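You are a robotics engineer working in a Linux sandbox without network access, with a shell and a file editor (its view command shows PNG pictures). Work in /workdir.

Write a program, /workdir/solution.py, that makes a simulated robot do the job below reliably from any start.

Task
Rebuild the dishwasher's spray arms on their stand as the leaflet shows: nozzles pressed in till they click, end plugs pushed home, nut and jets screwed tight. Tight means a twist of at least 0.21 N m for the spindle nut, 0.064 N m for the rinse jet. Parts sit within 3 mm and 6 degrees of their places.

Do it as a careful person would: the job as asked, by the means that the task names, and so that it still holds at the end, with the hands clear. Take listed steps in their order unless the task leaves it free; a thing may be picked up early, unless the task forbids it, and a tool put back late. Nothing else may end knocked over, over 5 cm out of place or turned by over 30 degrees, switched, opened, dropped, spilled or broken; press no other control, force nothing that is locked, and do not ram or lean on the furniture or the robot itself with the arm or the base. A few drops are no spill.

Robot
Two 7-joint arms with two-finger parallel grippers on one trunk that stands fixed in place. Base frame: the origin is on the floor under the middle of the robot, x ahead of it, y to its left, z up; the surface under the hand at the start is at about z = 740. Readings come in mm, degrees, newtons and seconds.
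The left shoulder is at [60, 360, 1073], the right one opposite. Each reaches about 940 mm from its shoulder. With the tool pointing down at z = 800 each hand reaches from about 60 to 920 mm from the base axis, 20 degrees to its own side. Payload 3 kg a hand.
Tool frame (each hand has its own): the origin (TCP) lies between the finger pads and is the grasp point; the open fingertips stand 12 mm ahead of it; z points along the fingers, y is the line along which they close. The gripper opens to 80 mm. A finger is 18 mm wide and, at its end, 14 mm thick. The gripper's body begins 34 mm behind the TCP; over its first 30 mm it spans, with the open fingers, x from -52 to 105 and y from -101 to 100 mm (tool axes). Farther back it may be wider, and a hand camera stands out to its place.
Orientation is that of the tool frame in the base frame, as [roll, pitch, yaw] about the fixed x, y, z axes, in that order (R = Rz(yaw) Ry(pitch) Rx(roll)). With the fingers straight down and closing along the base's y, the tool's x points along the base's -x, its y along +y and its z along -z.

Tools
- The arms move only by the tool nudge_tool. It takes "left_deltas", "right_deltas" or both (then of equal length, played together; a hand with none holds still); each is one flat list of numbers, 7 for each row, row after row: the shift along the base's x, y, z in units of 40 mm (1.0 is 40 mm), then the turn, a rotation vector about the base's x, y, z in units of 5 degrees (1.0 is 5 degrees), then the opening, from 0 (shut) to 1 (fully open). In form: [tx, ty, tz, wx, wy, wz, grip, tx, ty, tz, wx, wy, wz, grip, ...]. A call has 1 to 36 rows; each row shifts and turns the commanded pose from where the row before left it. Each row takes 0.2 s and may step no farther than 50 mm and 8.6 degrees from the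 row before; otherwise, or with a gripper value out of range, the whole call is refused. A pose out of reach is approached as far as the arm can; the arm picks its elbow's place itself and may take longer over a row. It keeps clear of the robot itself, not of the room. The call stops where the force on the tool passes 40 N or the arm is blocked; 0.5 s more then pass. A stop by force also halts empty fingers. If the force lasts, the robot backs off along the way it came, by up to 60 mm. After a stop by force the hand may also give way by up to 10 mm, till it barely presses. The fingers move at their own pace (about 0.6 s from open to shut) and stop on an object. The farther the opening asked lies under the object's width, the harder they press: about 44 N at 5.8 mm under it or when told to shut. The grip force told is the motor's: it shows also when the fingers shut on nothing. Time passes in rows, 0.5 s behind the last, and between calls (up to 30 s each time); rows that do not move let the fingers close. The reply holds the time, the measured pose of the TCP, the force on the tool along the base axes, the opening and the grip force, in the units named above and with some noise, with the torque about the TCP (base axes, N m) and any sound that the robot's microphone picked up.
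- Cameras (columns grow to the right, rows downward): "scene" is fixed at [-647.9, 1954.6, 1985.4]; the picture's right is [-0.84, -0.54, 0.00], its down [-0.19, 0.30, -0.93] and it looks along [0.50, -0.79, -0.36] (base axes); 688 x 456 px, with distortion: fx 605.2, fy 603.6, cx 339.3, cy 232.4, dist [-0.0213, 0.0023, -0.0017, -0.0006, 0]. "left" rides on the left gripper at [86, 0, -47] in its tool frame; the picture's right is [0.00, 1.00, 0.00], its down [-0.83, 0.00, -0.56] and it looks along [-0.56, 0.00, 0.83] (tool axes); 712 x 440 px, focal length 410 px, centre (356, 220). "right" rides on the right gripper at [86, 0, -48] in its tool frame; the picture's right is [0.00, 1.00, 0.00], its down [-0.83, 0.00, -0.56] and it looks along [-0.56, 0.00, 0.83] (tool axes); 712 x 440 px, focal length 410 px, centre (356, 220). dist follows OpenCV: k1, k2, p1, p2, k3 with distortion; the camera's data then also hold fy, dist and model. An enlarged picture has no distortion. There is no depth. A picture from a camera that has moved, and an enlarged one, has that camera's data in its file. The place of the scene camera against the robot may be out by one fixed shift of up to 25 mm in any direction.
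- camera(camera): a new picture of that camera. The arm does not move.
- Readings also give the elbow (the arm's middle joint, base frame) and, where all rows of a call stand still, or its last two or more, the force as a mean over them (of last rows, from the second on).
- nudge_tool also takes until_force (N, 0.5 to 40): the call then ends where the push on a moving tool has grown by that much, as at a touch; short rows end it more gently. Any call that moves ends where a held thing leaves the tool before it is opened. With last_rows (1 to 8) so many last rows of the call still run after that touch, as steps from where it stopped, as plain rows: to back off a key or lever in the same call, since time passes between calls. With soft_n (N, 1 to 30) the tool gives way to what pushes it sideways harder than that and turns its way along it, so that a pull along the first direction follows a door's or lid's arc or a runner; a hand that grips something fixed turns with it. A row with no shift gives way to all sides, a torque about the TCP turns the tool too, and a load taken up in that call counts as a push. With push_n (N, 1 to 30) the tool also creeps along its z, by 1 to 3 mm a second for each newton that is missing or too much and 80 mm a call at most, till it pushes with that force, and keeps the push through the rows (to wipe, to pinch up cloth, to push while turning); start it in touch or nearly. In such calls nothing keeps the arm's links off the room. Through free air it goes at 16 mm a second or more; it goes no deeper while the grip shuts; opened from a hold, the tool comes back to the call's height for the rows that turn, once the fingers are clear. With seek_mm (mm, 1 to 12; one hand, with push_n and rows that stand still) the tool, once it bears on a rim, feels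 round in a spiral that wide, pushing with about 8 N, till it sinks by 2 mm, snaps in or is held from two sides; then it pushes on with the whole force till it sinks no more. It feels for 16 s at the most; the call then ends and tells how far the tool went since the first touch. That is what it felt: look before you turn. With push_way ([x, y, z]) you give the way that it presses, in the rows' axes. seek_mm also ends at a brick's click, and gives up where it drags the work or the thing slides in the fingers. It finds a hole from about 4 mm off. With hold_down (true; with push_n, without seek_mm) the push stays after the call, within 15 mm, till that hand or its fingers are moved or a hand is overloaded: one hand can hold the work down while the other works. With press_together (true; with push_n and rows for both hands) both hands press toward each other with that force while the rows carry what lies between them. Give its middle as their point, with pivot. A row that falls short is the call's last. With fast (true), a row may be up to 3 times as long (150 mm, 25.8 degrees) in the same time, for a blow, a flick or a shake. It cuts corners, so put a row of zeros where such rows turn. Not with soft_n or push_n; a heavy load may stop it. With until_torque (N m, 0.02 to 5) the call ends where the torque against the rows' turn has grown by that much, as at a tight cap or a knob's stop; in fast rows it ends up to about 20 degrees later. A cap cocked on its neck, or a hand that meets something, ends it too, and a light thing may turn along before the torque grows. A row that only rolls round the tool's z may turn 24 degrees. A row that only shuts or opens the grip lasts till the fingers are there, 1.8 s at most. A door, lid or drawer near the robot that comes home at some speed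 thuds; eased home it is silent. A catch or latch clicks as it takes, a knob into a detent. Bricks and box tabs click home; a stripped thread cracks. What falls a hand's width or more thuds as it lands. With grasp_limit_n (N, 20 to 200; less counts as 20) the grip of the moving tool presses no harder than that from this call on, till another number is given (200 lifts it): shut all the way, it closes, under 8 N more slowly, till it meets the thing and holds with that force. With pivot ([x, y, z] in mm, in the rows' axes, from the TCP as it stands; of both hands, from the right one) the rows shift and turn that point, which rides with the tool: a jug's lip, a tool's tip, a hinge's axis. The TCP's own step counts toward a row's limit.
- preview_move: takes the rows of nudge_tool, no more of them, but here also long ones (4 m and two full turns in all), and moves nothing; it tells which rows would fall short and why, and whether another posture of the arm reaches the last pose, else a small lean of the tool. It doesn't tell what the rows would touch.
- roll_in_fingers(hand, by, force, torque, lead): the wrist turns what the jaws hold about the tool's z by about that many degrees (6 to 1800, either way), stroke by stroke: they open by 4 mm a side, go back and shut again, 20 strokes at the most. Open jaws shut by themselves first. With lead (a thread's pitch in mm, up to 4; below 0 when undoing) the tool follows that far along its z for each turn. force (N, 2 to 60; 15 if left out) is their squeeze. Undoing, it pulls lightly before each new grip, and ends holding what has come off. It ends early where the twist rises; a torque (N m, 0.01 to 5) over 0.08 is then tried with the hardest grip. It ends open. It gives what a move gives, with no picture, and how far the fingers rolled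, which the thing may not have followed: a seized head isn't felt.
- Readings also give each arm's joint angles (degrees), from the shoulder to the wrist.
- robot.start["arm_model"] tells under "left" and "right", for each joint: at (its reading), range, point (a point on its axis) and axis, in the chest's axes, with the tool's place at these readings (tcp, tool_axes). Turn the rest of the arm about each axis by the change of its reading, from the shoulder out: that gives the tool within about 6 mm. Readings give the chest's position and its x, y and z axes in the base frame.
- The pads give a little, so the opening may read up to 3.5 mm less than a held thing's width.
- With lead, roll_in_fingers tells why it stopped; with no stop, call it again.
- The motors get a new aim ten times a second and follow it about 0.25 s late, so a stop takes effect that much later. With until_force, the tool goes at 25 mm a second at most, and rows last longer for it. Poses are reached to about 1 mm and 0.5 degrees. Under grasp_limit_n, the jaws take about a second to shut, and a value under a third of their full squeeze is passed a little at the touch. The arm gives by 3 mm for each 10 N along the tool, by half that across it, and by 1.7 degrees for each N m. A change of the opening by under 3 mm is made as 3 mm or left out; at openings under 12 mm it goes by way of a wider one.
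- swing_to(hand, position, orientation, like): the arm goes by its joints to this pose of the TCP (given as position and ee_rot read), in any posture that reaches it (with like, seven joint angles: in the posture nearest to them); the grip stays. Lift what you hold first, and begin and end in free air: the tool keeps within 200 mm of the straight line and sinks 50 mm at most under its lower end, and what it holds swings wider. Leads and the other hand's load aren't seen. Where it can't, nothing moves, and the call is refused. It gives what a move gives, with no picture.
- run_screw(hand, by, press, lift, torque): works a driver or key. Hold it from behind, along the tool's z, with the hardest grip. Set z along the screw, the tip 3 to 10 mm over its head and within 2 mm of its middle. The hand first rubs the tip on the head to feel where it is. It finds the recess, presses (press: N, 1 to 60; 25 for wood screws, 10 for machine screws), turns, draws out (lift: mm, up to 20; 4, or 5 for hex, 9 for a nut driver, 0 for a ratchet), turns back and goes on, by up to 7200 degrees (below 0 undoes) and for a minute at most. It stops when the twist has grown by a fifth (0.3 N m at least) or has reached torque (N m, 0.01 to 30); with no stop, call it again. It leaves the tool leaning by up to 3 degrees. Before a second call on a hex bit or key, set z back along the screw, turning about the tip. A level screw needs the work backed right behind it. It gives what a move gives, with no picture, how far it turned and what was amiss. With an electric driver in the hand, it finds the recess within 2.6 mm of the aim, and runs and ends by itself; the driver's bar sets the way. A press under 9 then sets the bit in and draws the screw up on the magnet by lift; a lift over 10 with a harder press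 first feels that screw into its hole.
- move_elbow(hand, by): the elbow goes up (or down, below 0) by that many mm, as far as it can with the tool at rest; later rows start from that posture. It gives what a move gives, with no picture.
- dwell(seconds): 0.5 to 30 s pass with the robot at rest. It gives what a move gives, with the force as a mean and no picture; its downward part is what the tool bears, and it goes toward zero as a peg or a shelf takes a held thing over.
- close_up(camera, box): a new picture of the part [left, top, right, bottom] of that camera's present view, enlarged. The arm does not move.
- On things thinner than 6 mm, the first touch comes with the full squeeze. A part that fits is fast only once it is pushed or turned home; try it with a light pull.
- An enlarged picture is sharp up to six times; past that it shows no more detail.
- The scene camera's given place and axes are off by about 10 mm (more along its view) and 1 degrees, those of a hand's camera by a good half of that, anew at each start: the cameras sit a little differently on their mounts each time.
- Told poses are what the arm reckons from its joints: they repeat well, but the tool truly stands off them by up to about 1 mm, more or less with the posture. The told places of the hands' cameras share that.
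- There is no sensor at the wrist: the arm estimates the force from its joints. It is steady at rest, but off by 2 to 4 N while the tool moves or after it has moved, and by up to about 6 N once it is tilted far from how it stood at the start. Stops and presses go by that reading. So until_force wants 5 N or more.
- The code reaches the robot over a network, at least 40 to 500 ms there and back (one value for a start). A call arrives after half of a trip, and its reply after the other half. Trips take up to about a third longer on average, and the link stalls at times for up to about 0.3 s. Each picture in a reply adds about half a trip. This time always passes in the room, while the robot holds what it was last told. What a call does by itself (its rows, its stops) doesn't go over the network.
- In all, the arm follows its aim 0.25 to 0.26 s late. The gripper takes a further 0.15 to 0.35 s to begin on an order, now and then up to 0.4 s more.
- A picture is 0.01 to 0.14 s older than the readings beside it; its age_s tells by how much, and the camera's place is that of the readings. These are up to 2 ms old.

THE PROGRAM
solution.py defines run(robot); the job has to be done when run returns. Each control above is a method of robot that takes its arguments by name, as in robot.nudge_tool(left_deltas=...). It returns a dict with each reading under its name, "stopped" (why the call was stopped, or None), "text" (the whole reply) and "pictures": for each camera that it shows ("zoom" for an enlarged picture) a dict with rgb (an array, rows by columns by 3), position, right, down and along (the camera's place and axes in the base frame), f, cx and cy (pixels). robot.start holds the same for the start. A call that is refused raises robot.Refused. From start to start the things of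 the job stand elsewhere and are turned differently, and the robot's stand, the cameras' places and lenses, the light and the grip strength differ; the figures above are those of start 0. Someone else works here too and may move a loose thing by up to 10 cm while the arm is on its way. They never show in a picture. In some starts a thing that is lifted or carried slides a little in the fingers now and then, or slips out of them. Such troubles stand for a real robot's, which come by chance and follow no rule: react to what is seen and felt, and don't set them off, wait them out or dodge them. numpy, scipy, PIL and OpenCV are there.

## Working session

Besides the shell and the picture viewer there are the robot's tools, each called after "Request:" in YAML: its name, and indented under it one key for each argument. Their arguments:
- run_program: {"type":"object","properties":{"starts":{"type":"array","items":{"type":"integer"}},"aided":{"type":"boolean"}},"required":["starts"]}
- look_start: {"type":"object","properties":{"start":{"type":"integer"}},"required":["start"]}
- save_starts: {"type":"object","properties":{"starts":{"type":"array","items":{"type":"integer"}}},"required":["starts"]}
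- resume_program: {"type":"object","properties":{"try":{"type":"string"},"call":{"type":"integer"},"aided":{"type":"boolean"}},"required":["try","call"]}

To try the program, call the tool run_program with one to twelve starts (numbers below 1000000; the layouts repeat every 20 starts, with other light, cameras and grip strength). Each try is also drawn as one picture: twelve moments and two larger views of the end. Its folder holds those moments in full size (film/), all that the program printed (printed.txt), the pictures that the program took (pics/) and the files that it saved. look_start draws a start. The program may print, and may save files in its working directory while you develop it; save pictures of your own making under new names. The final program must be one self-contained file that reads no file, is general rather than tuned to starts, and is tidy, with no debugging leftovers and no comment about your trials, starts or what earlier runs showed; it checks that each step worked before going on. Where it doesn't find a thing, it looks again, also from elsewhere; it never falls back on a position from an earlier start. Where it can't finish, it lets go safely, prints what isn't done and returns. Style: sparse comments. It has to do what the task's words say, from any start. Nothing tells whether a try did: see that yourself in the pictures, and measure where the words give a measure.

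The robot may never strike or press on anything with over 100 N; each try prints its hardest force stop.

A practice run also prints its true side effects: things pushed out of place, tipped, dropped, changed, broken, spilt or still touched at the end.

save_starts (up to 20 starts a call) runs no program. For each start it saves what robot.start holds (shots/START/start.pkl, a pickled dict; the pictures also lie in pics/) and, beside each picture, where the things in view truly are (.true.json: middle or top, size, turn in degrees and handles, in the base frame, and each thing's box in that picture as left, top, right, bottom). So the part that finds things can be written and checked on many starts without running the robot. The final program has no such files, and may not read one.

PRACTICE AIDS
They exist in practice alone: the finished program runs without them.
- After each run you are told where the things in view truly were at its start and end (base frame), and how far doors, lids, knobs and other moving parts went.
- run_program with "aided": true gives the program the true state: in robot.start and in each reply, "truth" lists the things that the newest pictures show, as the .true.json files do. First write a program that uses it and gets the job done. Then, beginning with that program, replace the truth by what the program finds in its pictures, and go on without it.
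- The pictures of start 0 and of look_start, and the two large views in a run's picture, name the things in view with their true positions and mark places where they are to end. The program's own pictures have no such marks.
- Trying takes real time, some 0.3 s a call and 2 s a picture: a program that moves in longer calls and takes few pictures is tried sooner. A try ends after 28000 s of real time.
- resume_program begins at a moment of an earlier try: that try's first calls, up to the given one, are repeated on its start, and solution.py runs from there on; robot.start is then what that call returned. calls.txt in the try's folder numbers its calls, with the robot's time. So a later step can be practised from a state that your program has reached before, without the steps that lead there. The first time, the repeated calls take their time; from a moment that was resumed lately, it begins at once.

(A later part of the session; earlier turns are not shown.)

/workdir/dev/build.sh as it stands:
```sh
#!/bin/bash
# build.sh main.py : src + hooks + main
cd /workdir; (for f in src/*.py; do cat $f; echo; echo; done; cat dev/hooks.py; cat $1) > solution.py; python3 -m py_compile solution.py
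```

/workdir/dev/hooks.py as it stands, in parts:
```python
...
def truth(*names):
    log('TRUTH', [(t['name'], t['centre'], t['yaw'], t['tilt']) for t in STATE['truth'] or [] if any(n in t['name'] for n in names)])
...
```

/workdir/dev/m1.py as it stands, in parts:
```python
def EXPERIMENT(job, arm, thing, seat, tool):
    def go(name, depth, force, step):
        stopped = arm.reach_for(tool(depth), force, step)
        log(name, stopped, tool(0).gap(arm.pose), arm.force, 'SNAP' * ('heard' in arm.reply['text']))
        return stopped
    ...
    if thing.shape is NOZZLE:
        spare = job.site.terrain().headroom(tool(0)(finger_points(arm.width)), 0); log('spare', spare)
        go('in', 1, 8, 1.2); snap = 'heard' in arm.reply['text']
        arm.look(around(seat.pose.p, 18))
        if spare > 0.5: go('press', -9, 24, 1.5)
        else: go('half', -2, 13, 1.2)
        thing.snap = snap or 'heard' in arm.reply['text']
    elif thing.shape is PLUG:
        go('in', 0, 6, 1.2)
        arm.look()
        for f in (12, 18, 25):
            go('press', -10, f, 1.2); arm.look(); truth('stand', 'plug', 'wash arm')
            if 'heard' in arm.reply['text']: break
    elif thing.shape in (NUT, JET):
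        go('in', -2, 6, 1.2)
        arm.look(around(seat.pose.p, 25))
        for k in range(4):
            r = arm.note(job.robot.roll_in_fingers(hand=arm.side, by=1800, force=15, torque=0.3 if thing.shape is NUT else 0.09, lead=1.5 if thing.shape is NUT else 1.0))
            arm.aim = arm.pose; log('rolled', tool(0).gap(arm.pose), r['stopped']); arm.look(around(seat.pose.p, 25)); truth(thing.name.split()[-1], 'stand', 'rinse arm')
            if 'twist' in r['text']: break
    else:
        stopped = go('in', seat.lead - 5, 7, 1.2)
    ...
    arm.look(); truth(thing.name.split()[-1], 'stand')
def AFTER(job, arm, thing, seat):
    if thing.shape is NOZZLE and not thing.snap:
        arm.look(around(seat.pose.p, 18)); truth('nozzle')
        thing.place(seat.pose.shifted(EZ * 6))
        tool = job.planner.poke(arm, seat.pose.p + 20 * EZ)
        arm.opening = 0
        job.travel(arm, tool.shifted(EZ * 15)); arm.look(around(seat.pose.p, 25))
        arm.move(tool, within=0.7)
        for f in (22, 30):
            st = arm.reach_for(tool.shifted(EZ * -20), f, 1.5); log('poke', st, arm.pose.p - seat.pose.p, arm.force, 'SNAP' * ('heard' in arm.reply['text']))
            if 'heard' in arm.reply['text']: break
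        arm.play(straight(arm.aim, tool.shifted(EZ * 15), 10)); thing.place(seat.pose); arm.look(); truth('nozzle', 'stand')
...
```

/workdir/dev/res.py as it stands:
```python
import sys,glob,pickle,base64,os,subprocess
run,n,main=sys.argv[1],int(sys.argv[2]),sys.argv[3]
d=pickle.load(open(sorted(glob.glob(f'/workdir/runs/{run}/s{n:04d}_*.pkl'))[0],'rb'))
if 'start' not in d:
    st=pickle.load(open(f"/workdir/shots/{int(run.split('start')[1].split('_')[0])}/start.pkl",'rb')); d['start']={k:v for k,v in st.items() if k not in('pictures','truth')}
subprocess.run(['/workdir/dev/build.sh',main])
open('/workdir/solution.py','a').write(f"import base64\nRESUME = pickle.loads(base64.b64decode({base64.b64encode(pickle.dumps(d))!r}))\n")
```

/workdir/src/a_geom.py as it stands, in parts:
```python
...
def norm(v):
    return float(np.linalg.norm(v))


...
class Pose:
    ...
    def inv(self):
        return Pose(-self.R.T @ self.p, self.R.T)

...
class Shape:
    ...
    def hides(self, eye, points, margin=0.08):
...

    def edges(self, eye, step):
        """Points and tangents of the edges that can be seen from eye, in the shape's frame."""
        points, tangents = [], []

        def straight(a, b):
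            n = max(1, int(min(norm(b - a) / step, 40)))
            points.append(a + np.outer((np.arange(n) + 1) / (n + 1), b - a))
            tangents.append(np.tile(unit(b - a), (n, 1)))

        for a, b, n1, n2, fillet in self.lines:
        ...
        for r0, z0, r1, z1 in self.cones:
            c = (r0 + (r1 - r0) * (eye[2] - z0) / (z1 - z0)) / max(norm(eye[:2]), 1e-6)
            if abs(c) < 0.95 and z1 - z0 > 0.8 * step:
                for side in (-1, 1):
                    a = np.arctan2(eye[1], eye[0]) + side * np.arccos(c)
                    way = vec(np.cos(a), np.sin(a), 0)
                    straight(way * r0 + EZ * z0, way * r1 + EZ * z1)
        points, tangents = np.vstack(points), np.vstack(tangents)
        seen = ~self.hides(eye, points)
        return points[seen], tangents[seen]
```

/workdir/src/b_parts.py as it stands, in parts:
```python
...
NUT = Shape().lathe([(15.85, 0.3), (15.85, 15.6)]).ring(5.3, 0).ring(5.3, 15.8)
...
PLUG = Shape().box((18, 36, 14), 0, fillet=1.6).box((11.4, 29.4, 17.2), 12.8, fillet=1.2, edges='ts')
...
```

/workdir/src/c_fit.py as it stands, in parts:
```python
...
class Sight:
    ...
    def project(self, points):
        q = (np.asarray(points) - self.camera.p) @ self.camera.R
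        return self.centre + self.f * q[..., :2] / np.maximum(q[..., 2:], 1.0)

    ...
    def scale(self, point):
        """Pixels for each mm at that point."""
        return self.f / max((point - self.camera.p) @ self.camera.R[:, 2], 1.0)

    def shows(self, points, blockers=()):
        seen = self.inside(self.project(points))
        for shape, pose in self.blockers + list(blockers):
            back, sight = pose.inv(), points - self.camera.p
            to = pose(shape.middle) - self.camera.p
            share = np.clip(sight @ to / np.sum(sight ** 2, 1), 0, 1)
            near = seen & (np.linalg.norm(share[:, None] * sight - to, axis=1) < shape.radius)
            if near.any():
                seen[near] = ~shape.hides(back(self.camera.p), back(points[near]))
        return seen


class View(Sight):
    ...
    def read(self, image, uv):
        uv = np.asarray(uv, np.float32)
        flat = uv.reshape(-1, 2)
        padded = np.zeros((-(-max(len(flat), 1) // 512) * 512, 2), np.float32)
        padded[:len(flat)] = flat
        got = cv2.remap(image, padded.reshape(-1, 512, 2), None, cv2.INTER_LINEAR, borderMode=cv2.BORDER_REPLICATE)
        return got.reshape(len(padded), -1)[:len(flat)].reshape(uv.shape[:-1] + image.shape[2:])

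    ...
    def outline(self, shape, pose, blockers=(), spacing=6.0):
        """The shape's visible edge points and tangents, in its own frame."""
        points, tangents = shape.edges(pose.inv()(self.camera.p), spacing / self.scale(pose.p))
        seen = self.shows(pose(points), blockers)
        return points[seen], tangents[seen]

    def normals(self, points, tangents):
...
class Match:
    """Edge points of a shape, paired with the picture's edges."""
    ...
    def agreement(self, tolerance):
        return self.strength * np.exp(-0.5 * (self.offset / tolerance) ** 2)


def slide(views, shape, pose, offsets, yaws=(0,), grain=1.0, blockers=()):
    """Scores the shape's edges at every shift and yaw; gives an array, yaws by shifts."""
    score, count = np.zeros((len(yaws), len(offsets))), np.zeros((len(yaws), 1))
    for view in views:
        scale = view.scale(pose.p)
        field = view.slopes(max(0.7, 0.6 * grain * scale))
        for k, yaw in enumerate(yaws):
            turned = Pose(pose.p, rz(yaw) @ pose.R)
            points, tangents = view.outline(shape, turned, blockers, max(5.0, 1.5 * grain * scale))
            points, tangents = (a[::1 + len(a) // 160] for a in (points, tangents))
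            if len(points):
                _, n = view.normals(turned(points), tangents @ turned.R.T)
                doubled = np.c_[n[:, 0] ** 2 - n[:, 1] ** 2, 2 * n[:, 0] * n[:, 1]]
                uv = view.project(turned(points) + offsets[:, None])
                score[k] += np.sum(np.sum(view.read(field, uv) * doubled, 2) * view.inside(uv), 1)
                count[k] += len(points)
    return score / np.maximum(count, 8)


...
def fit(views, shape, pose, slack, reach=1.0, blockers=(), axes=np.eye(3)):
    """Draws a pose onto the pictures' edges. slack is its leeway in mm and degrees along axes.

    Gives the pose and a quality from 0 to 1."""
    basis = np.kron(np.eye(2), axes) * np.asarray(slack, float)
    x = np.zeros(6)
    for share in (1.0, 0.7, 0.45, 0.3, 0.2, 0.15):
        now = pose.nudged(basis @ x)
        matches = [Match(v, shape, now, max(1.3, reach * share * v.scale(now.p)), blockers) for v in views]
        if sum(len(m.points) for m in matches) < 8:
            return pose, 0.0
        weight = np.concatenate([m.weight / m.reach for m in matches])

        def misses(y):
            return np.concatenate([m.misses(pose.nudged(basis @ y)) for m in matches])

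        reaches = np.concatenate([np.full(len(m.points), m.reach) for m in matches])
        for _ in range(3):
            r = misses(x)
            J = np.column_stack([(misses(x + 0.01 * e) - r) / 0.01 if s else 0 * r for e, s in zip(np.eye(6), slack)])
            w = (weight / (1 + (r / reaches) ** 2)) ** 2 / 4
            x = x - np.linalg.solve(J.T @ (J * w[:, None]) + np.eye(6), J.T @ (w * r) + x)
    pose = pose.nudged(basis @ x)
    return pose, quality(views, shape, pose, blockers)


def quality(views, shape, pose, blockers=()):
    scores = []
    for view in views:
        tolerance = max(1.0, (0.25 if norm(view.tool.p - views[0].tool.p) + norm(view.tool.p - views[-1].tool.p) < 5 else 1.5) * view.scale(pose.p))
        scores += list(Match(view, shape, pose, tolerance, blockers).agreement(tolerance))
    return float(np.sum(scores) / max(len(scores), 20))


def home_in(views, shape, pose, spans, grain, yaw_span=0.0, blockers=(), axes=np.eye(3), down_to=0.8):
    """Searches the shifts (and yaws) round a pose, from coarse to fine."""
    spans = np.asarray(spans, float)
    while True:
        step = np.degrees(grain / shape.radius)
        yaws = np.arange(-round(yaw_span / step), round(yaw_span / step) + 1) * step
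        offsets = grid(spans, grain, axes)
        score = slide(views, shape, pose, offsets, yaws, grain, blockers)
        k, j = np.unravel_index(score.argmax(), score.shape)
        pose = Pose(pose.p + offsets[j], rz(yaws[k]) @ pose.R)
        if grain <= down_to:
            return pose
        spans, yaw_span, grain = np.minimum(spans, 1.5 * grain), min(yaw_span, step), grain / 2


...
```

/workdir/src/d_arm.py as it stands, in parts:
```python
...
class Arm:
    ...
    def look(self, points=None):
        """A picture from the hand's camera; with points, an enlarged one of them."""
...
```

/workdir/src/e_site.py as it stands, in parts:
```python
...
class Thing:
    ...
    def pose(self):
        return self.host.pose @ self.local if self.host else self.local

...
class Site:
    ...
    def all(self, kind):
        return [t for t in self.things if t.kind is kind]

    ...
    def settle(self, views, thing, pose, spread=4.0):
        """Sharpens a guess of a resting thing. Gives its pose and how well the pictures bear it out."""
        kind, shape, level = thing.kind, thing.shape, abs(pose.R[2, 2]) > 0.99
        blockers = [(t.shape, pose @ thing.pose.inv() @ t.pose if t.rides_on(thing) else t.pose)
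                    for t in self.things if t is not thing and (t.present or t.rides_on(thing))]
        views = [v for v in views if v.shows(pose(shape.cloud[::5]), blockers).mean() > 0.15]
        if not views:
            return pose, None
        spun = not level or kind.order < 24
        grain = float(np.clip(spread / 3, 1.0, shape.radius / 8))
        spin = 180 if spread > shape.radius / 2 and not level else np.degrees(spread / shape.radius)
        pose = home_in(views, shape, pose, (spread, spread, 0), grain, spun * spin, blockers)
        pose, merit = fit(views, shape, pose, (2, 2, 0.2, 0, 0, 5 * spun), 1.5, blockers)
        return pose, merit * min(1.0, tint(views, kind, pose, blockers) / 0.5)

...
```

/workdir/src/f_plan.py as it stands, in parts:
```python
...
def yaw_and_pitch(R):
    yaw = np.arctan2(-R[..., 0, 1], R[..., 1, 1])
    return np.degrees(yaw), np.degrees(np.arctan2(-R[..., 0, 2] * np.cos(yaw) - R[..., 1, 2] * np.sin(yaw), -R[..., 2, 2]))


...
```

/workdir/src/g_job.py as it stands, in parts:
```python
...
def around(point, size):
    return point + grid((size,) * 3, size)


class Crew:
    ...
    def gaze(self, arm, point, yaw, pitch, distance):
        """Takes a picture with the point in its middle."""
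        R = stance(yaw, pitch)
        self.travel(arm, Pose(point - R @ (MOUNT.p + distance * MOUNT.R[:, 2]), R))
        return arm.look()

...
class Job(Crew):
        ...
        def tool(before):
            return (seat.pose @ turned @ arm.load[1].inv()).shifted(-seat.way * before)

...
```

View /tmp/m.png

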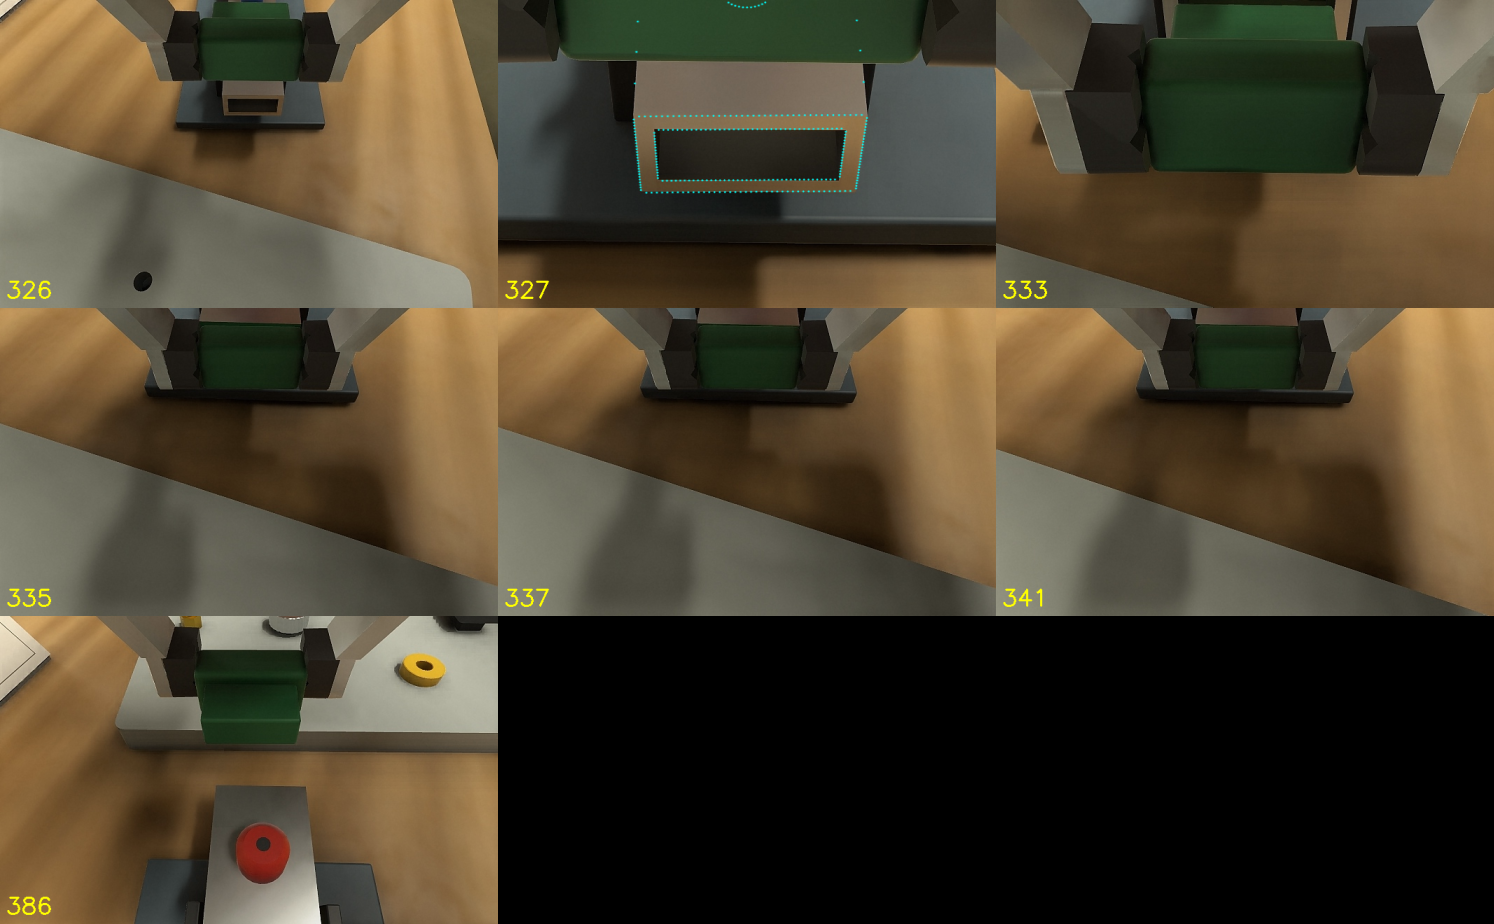

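```bash
cd /workdir && python3 - <<'E'
s=open('src/a_geom.py').read()
s=s.replace('''    def edges(self, eye, step):
        """Points and tangents of the edges that can be seen from eye, in the shape's frame."""''','''    def edges(self, eye, step, wanted=None):
        """Points and tangents of the edges that can be seen from eye, in the shape's frame."""''')
s=s.replace("n = max(1, int(min(norm(b - a) / step, 40)))","n = max(1, int(min(norm(b - a) / step, 400)))")
s=s.replace('''        seen = ~self.hides(eye, points)
''','''        seen = wanted(points) if wanted else np.ones(len(points), bool)
        seen[seen] = ~self.hides(eye, points[seen])
''')
open('src/a_geom.py','w').write(s)
s=open('src/c_fit.py').read()
s=s.replace('''        points, tangents = shape.edges(pose.inv()(self.camera.p), spacing / self.scale(pose.p))
        seen = self.shows(pose(points), blockers)
        return points[seen], tangents[seen]
''','''        return shape.edges(pose.inv()(self.camera.p), spacing / self.scale_of(shape, pose), lambda p: self.shows(pose(p), blockers))
''')
s=s.replace('''    def shows(self, points''','''    def scale_of(self, shape, pose):
        cloud = pose(shape.cloud)
        inside = self.inside(self.project(cloud))
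        return self.scale((cloud[inside] if inside.any() else cloud).mean(0))

    def shows(self, points''')
s=s.replace("        scale = view.scale(pose.p)\n        field","        scale = view.scale_of(shape, pose)\n        field")
s=s.replace("reach * share * v.scale(now.p))","reach * share * v.scale_of(shape, now))")
a=s.index("def quality("); b=s.index("def home_in(")
s=s[:a]+'''def quality(views, shape, pose, blockers=()):
    """The share of the shape's edges that the pictures show. Pictures from several places get more leeway."""
    leeway = 0.25 if all(norm(v.tool.p - views[0].tool.p) < 5 for v in views) else 1.5
    scores = []
    for view in views:
        tolerance = max(1.0, leeway * view.scale_of(shape, pose))
        scores += list(Match(view, shape, pose, tolerance, blockers).agreement(tolerance))
    return float(np.sum(scores) / max(len(scores), 20))


'''+s[b:]
open('src/c_fit.py','w').write(s)
s=open('src/e_site.py').read()
s=s.replace("blockers).mean() > 0.15]","blockers).mean() > (0.02 if thing.host else 0.15)]")
s=s.replace("        spin = 180 if spread > shape.radius / 2 and not level else np.degrees(spread / shape.radius)\n","        spin = 180 if spread > shape.radius / 2 and not level else 0 if thing.host else np.degrees(spread / shape.radius)\n")
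s=s.replace("(2, 2, 0.2, 0, 0, 5 * spun)","(2, 2, 0.2, 0, 0, spun * (0.5 if thing.host else 5))")
open('src/e_site.py','w').write(s)
s=open('dev/m1.py').read()
a=s.index("        go('in', 0, 6, 1.2)"); b=s.index("    elif thing.shape in (NUT")
s=s[:a]+'''        go('in', 3, 6, 1.2); go('pull', 8, 6, 1)
        for d in (0, -1.5, -3, -4.5):
            go(f'push{d}', d, 20, 1.0); truth('stand')
            if go('pull', 5, 6, 1): break
        go('back', -1, 6, 1)
'''+s[b:]
s=s.replace("def AFTER(job, arm, thing, seat):\n","""def AFTER(job, arm, thing, seat):
    if thing.shape is PLUG:
        job.gaze(arm, seat.mouth, yaw_and_pitch(arm.pose.R)[0], 34, 150); arm.look(around(seat.mouth, 20)); truth('stand', 'plug', 'wash arm')
""")
open('dev/m1.py','w').write(s)
E
python3 dev/res.py 015_start14 308 dev/m1.py
```

```text
(no output)
```

Request:
resume_program:
  try: "015_start14"
  call: 308
  aided: true

```text
start 14: the program ran to its end; ended at 660 s after 100 calls; force stops 0; side effects: none; picture: runs/016_start14/film.png
truly, at the start (base frame, mm): spray arm stand middle [638.0, 28.0, 793.0], turned -78.0 degrees; bearing bush middle [523.0, -276.0, 769.0], turned -77.0 degrees; steel wash arm middle [650.0, 401.0, 774.0], turned -5.0 degrees; square coupling middle [544.0, -340.0, 775.0], turned -77.0 degrees; steel rinse arm middle [666.0, -378.0, 768.0], turned -77.0 degrees; thrust ring middle [586.0, -260.0, 764.0], turned -77.0 degrees; arm end plug middle [699.0, 283.0, 775.0], turned -98.0 degrees; arm end plug middle [767.0, 277.0, 775.0], turned -98.0 degrees; spindle nut middle [688.0, -298.0, 768.0], turned -77.0 degrees; blue wash nozzle middle [534.0, 341.0, 763.0], turned -95.0 degrees; blue wash nozzle middle [589.0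, 337.0, 763.0], turned -95.0 degrees; blue wash nozzle middle [583.0, 277.0, 763.0], turned -95.0 degrees; blue wash nozzle middle [638.0, 272.0, 763.0], turned -95.0 degrees; red wash nozzle middle [543.0, 213.0, 748.0], turned -46.0 degrees; red wash nozzle middle [644.0, 332.0, 763.0], turned -95.0 degrees; rinse jet middle [752.0, -221.0, 765.0], turned -77.0 degrees
truly, at the end (base frame, mm): spray arm stand middle [638.0, 28.0, 793.0], turned -78.0 degrees; steel wash arm middle [638.0, 30.0, 788.0], turned -78.0 degrees; square coupling middle [544.0, -340.0, 775.0], turned -77.0 degrees; steel rinse arm middle [666.0, -378.0, 768.0], turned -77.0 degrees; thrust ring middle [586.0, -260.0, 764.0], turned -77.0 degrees; arm end plug middle [670.0, -113.0, 783.0], turned -77.0 degrees; spindle nut middle [688.0, -298.0, 768.0], turned -77.0 degrees; blue wash nozzle middle [620.0, 110.0, 795.0], turned -98.0 degrees; blue wash nozzle middle [656.0, -50.0, 795.0], turned -97.0 degrees; blue wash nozzle middle [648.0, -17.0, 795.0], turned -97.0 degrees; blue wash nozzle middle [628.0, 77.0, 795.0], turned -97.0 degrees; red wash nozzle middle [613.0, 143.0, 796.0], turned 27.0 degrees; red wash nozzle middle [663.0, -84.0, 795.0], turned -97.0 degrees; rinse jet middle [752.0, -221.0, 765.0], turned -77.0 degrees; rinse jet middle [766.0, -279.0, 765.0], turned -77.0 degrees; grey draining board middle [648.0, -302.0, 750.0], turned -77.0 degrees
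```

```bash
cd /workdir; ls; ls runs; W=330 dev/lg 016_start14 308 | head -150
```

```text
__pycache__
dev
pics
runs
shots
solution.py
src
start0
002_start0
003_start0
004_start0
005_start0
005_start1
005_start2
005_start3
005_start4
005_start6
006_start0
006_start10
006_start13
006_start14
006_start16
006_start2
006_start3
006_start5
006_start7
006_start8
007_start0
007_start14
007_start3
007_start7
008_start14
009_start14
010_start14
011_start14
012_start14
013_start14
013_start3
014_start14
014_start3
015_start14
016_start14
[308 0s] plan end plug left 0.6 final [700.   380.   769.18] [-90.  -0.] [604.89 182.23 783.88] [-78.  -0.] [-6.25  0.    2.  ] 36 7.0
[309 0s]   . preview_move {'left_deltas': 17} every row is in reach
[310 0s]   . preview_move {'left_deltas': 29} every row is in reach
[312 494s] sight 312 board [1.1  0.86 0.   0.   0.   0.  ] 0.85
[312 494s] sight 312 end plug [  0.89 -11.25  -0.01   0.     0.     0.59] 0.72
[313 494s] sight 313 end plug [ 0.02  0.08 -0.   -0.   -0.    0.12] 0.65
[316 499s]   . nudge_tool {'left_deltas': 6, 'until_force': 9} [701.5, 366.9, 775.5] [-179.9, 0.0, 90.9] F[1.2, 1.2, 2.0] T[-0.14, 0.27, 0.05] w50.0 g0.0 q[-4, 42, 3, 105, -4, 34, -87]
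[321 507s] grip end plug 35.2 36 [ 0.06  0.17  0.08 -0.    0.1   0.09]
[322 507s] load 322 end plug [-0.42 -0.54  0.6  -0.02 -0.46  0.03] 0.7 35.2
[325 511s] load 325 end plug [-0.47  0.11  0.66 -0.06 -0.98  0.1 ] 0.73 35.2
[326 511s] sight 326 wash arm [-1.1  -1.07 -0.    0.   -0.    0.05] 0.6
[327 511s] mouth 327 wash arm [-0.01 -0.08 -0.    0.    0.    0.  ] 0.88
[332 520s] over [-0.21  0.8  -0.63 -0.03 -0.01  0.17] [-0.3  1.3  0.7]
[334 524s]   . nudge_tool {'left_deltas': 15, 'until_force': 6} [603.2, 182.3, 790.7] [-179.9, -1.4, 102.8] F[0.8, 1.5, 0.0] T[-0.25, 0.13, 0.11] w35.2 g43.8 q[15, 31, 3, 121, -5, 29, -55]
[334 524s] in False [-1.13  2.25 -0.74 -0.03 -0.01  0.17] [0.8 1.5 0. ] 
[335 526s]   . nudge_tool {'left_deltas': 6, 'until_force': 6} [602.8, 187.8, 792.0] [-179.9, -1.4, 102.8] F[0.0, 1.2, -0.8] T[-0.16, 0.08, -0.12] w35.2 g44.2 q[15, 31, 3, 121, -5, 29, -55]
[335 526s] pull False [-1.53  7.75  0.56 -0.03 -0.01  0.17] [ 0.   1.2 -0.8] 
[336 529s]   . nudge_tool {'left_deltas': 8, 'until_force': 20} [604.0, 180.1, 791.2] [-179.9, -1.4, 102.8] F[0.6, 1.3, -0.7] T[-0.08, 0.2, -0.01] w35.2 g44.5 q[15, 31, 3, 121, -6, 29, -55]
[336 529s] push0 False [-0.33  0.05 -0.24 -0.03 -0.01  0.17] [ 0.6  1.3 -0.7] 
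[336 529s] TRUTH [('spray arm stand', [638.0, 28.0, 793.0], -78.0, 0)]
[337 530s]   . nudge_tool {'left_deltas': 5, 'until_force': 6} [603.7, 184.8, 791.0] [-179.9, -1.4, 102.8] F[0.8, 1.2, -0.5] T[-0.15, 0.16, -0.03] w35.2 g44.5 q[15, 31, 3, 121, -6, 29, -55]
[337 530s] pull False [-0.63  4.75 -0.44 -0.03 -0.01  0.17] [ 0.8  1.2 -0.5] 
[338 532s]   . nudge_tool {'left_deltas': 7, 'until_force': 20} [604.6, 178.3, 791.8] [-179.9, -1.4, 102.9] F[-0.1, 1.9, -1.1] T[-0.21, 0.1, 0.0] w35.2 g43.8 q[16, 32, 3, 120, -6, 29, -54]
[338 532s] push-1.5 False [ 0.27 -1.75  0.36 -0.03 -0.01  0.27] [-0.1  1.9 -1.1] 
[338 532s] TRUTH [('spray arm stand', [638.0, 28.0, 793.0], -78.0, 0)]
[339 534s]   . nudge_tool {'left_deltas': 7, 'until_force': 6} [602.5, 185.2, 791.5] [-180.0, -1.4, 102.9] F[1.5, 0.6, 0.2] T[-0.17, 0.07, 0.04] w35.2 g44.3 q[15, 31, 3, 121, -6, 29, -55]
[339 534s] pull False [-1.83  5.15  0.06 -0.01 -0.11  0.27] [1.5 0.6 0.2] 
[340 537s]   . nudge_tool {'left_deltas': 9, 'until_force': 20} [605.2, 178.3, 791.0] [-179.9, -1.5, 102.8] F[-0.3, 4.5, -1.3] T[-0.22, 0.06, 0.0] w35.2 g44.0 q[15, 32, 3, 120, -6, 29, -54]
[340 537s] push-3 False [ 0.87 -1.75 -0.44  0.06  0.01  0.17] [-0.3  4.5 -1.3] 
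[340 537s] TRUTH [('spray arm stand', [638.0, 28.0, 793.0], -78.0, 0)]
[341 539s]   . nudge_tool {'left_deltas': 7, 'until_force': 6} [603.7, 182.8, 791.3] [-179.9, -1.4, 102.8] F[0.7, 1.1, -1.1] T[-0.1, 0.15, 0.06] w35.2 g44.1 q[15, 31, 3, 121, -6, 29, -55]
[341 539s] pull False [-0.63  2.75 -0.14 -0.03 -0.01  0.17] [ 0.7  1.1 -1.1] 
[342 541s]   . nudge_tool {'left_deltas': 8, 'until_force': 20} [604.2, 177.9, 791.7] [-179.9, -1.5, 103.0] F[-0.1, 5.4, -1.3] T[-0.19, 0.24, 0.05] w35.2 g44.6 q[15, 32, 3, 120, -6, 29, -54]
[342 541s] push-4.5 False [-0.13 -2.15  0.26  0.06  0.01  0.37] [-0.1  5.4 -1.3] 
[342 541s] TRUTH [('spray arm stand', [638.0, 28.0, 793.0], -78.0, 0)]
[343 544s]   . nudge_tool {'left_deltas': 8, 'until_force': 6} [603.6, 182.8, 792.3] [-179.9, -1.4, 102.8] F[0.5, 0.3, -1.3] T[-0.17, -0.03, -0.03] w35.2 g44.0 q[15, 31, 3, 121, -6, 29, -55]
[343 544s] pull False [-0.73  2.75  0.86 -0.03 -0.01  0.17] [ 0.5  0.3 -1.3] 
[344 545s]   . nudge_tool {'left_deltas': 4, 'until_force': 6} [604.9, 179.1, 790.9] [-179.9, -1.4, 102.8] F[-0.5, 1.4, -0.5] T[-0.3, 0.07, 0.07] w35.2 g44.0 q[15, 32, 3, 120, -6, 29, -54]
[344 545s] back False [ 0.57 -0.95 -0.54 -0.03 -0.01  0.17] [-0.5  1.4 -0.5] 
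[345 545s] TRUTH [('spray arm stand', [638.0, 28.0, 793.0], -78.0, 0), ('arm end plug', [607.0, 167.0, 784.0], 103.0, 179)]
[347 548s] left [-0.83 -1.29 -0.02 -0.04 -0.01  0.12]
[350 552s] TRUTH [('spray arm stand', [638.0, 28.0, 793.0], -78.0, 0), ('steel wash arm', [638.0, 26.0, 788.0], -77.0, 0), ('arm end plug', [606.0, 168.0, 782.0], 103.0, 176)]
[350 552s] plan end plug left 5.2 RELAY [768.74 275.71 760.04] [-93. -15.] [770.   250.   767.98] [-120.   45.] [-2.39  0.   15.93] 36 7.0
[351 552s]   . preview_move {'left_deltas': 13} every row is in reach
[352 552s]   . preview_move {'left_deltas': 23} every row is in reach
[354 568s] sight 354 board [-1.24 -0.74  0.    0.    0.    0.01] 0.87
[354 568s] sight 354 end plug [-1.37  0.36  0.03  0.    0.   -2.38] 0.76
[355 568s] sight 355 end plug [0.07 0.06 0.18 0.   0.   0.36] 0.73
[357 572s]   . nudge_tool {'left_deltas': 6, 'until_force': 9} [768.6, 279.3, 776.0] [179.9, 14.9, 85.1] F[0.0, 1.1, 1.8] T[-0.15, 0.05, -0.04] w50.4 g0.2 q[-7, 54, 14, 84, 5, 44, -97]
[362 579s] grip end plug 35.2 36 [ 0.16  0.88 -0.3  -0.32 -0.17 -0.  ]
[363 579s] load 363 end plug [ 0.82 -0.55 -1.03  0.01  1.93  0.01] 0.79 35.2
[366 585s] load 366 end plug [-0.35 -0.05  0.34 -0.01 -1.32  0.05] 0.76 35.2
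[368 589s]   . nudge_tool {'left_deltas': 8, 'until_force': 5} [765.5, 239.1, 777.1] [-180.0, -43.1, 60.0] F[-0.9, 0.5, 3.5] T[-0.27, -0.23, -0.07] w35.2 g43.6 q[33, 55, -21, 88, -43, 40, -65]
[368 589s] laid [ 0.78 -0.67 -0.57  0.03 -0.    0.01] [-0.9  0.5  3.5]
[371 593s] left [-0.12 -0.28  0.14 -0.04  0.04 -0.05]
[371 593s] plan end plug left 1.5 final [770.   250.   769.18] [60.  0.] [ 672.46 -129.41  783.89] [-78.  -0.] [-6.25 -0.    2.  ] 36 7.0
[372 593s]   . preview_move {'left_deltas': 18} every row is in reach
[373 593s]   . preview_move {'left_deltas': 23} every row is in reach
[375 602s] sight 375 board [ 0.86  0.67 -0.02  0.    0.    0.02] 0.78
[375 602s] sight 375 end plug [-2.41 -8.97 -0.05  0.   -0.   -2.37] 0.73
[376 602s] sight 376 end plug [ 0.04  0.17 -0.11  0.    0.    0.11] 0.7
[378 606s]   . nudge_tool {'left_deltas': 7, 'until_force': 9} [766.8, 239.3, 775.8] [179.9, -0.1, -122.0] F[0.8, 0.5, 0.8] T[-0.06, 0.13, 0.06] w50.0 g0.0 q[26, 55, -21, 82, 23, 47, 55]
[381 611s] grip end plug 35.2 36 [ 0.24 -0.   -0.27 -0.03  0.14 -0.24]
[382 611s] load 382 end plug [-0.23 -0.6  -0.03  0.07 -1.42 -0.04] 0.6 35.2
[385 619s] load 385 end plug [-0.11  0.08  0.1   0.07  1.21 -0.08] 0.76 35.2
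[386 619s] sight 386 wash arm [ 0.57  0.32  0.01 -0.    0.    0.1 ] 0.88
[387 619s] mouth 387 wash arm [-0.    0.03  0.    0.    0.    0.  ] 0.85
[392 628s] over [-0.15  0.29  0.24  0.07  0.12  0.23] [0.6 0.9 0.4]
[394 631s]   . nudge_tool {'left_deltas': 14, 'until_force': 6} [674.5, -130.1, 789.5] [-180.0, -0.3, 102.7] F[0.1, 2.6, 0.5] T[-0.29, 0.07, 0.12] w35.2 g43.3 q[37, 68, 4, 51, -4, 61, -37]
[394 631s] in False [ 1.19 -3.35 -0.46  0.07  0.12  0.23] [0.1 2.6 0.5] 
[395 633s]   . nudge_tool {'left_deltas': 5, 'until_force': 6} [674.8, -134.7, 791.0] [-180.0, -0.3, 102.7] F[1.0, 1.6, -0.4] T[-0.22, 0.08, 0.04] w35.2 g43.2 q[37, 69, 4, 49, -4, 62, -37]
[395 633s] pull False [ 1.49 -7.95  1.04  0.07  0.12  0.23] [ 1.   1.6 -0.4] 
[396 636s]   . nudge_tool {'left_deltas': 9, 'until_force': 20} [672.5, -126.4, 789.6] [-180.0, -0.3, 102.7] F[1.0, 0.8, 0.6] T[-0.23, 0.05, -0.02] w35.2 g44.0 q[36, 67, 4, 54, -4, 60, -37]
[396 636s] push0 False [-0.81  0.35 -0.36  0.07  0.12  0.23] [1.  0.8 0.6] 
[396 636s] TRUTH [('spray arm stand', [638.0, 28.0, 793.0], -78.0, 0)]
[397 637s]   . nudge_tool {'left_deltas': 6, 'until_force': 6} [674.6, -132.3, 789.6] [-180.0, -0.3, 102.7] F[1.0, 1.9, 1.5] T[-0.31, 0.22, -0.03] w35.2 g44.2 q[37, 69, 4, 50, -4, 61, -37]
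[397 637s] pull False [ 1.29 -5.55 -0.36  0.07  0.12  0.23] [1.  1.9 1.5] 
[398 640s]   . nudge_tool {'left_deltas': 8, 'until_force': 20} [673.2, -124.5, 790.0] [-180.0, -0.2, 102.7] F[-0.1, -0.7, 1.5] T[-0.01, -0.01, 0.14] w35.2 g44.4 q[36, 66, 4, 54, -4, 59, -37]
[398 640s] push-1.5 False [-0.11  2.25  0.04 -0.02  0.1   0.23] [-0.1 -0.7  1.5] 
[398 640s] TRUTH [('spray arm stand', [638.0, 28.0, 793.0], -78.0, 0)]
[399 642s]   . nudge_tool {'left_deltas': 8, 'until_force': 6} [674.9, -131.7, 789.7] [-180.0, -0.3, 102.7] F[-0.2, 1.3, 0.6] T[-0.18, 0.02, -0.03] w35.2 g44.3 q[37, 69, 4, 50, -4, 61, -37]
[399 642s] pull False [ 1.59 -4.95 -0.26  0.07  0.12  0.23] [-0.2  1.3  0.6] 
[400 644s]   . nudge_tool {'left_deltas': 9, 'until_force': 20} [673.4, -123.5, 789.8] [-180.0, -0.3, 102.7] F[0.1, 1.0, -0.4] T[-0.18, -0.06, 0.09] w35.2 g43.6 q[36, 66, 4, 55, -4, 59, -37]
[400 644s] push-3 False [ 0.09  3.25 -0.16  0.07  0.12  0.23] [ 0.1  1.  -0.4] 
[400 644s] TRUTH [('spray arm stand', [638.0, 28.0, 793.0], -78.0, 0)]
[401 647s]   . nudge_tool {'left_deltas': 9, 'until_force': 6} [674.1, -131.5, 789.5] [-180.0, -0.3, 102.7] F[-0.8, 2.3, 0.7] T[-0.25, 0.01, 0.01] w35.2 g43.7 q[37, 68, 4, 51, -4, 61, -37]
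[401 647s] pull False [ 0.79 -4.75 -0.46  0.07  0.12  0.23] [-0.8  2.3  0.7] 
[402 650s]   . nudge_tool {'left_deltas': 10, 'until_force': 20} [672.0, -123.4, 790.2] [180.0, -0.2, 102.6] F[0.1, -1.2, -1.1] T[-0.25, 0.02, 0.01] w35.2 g43.6 q[36, 66, 4, 56, -4, 59, -37]
[402 650s] push-4.5 False [-1.31  3.35  0.24 -0.02  0.1   0.13] [ 0.1 -1.2 -1.1] 
[402 650s] TRUTH [('spray arm stand', [638.0, 28.0, 793.0], -78.0, 0)]
[403 652s]   . nudge_tool {'left_deltas': 9, 'until_force': 6} [674.4, -130.9, 790.0] [-180.0, -0.3, 102.7] F[0.0, 2.0, -1.6] T[-0.2, 0.04, -0.02] w35.2 g44.0 q[37, 68, 4, 51, -4, 61, -37]
[403 652s] pull False [ 1.09 -4.15  0.04  0.07  0.12  0.23] [ 0.   2.  -1.6] 
[404 654s]   . nudge_tool {'left_deltas': 6, 'until_force': 6} [673.5, -125.4, 790.0] [-180.0, -0.3, 102.7] F[-0.2, 1.1, -1.7] T[-0.26, 0.06, 0.06] w35.2 g43.5 q[36, 67, 4, 54, -4, 60, -37]
[404 654s] back False [0.19 1.35 0.04 0.07 0.12 0.23] [-0.2  1.1 -1.7] 
[405 654s] TRUTH [('spray arm stand', [638.0, 28.0, 793.0], -78.0, 0), ('arm end plug', [669.0, -113.0, 784.0], -77.0, 180)]
[407 657s] left [ 0.85  0.62 -0.54  0.04  0.1   0.18]
[408 660s] TROUBLE the left arm did not get through (out of reach)
[408 660s] Traceback (most recent call last):
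  File "solution.py", line 1617, in run
    job.fit_one(seats); dump(job, 'step')
  File "solution.py", line 1487, in fit_one
    thing = max(loose, key=lambda t: -2 if t.lost else -round(abs(t.pose.R[2, 2])))
ValueError: max() iterable argument is empty
```

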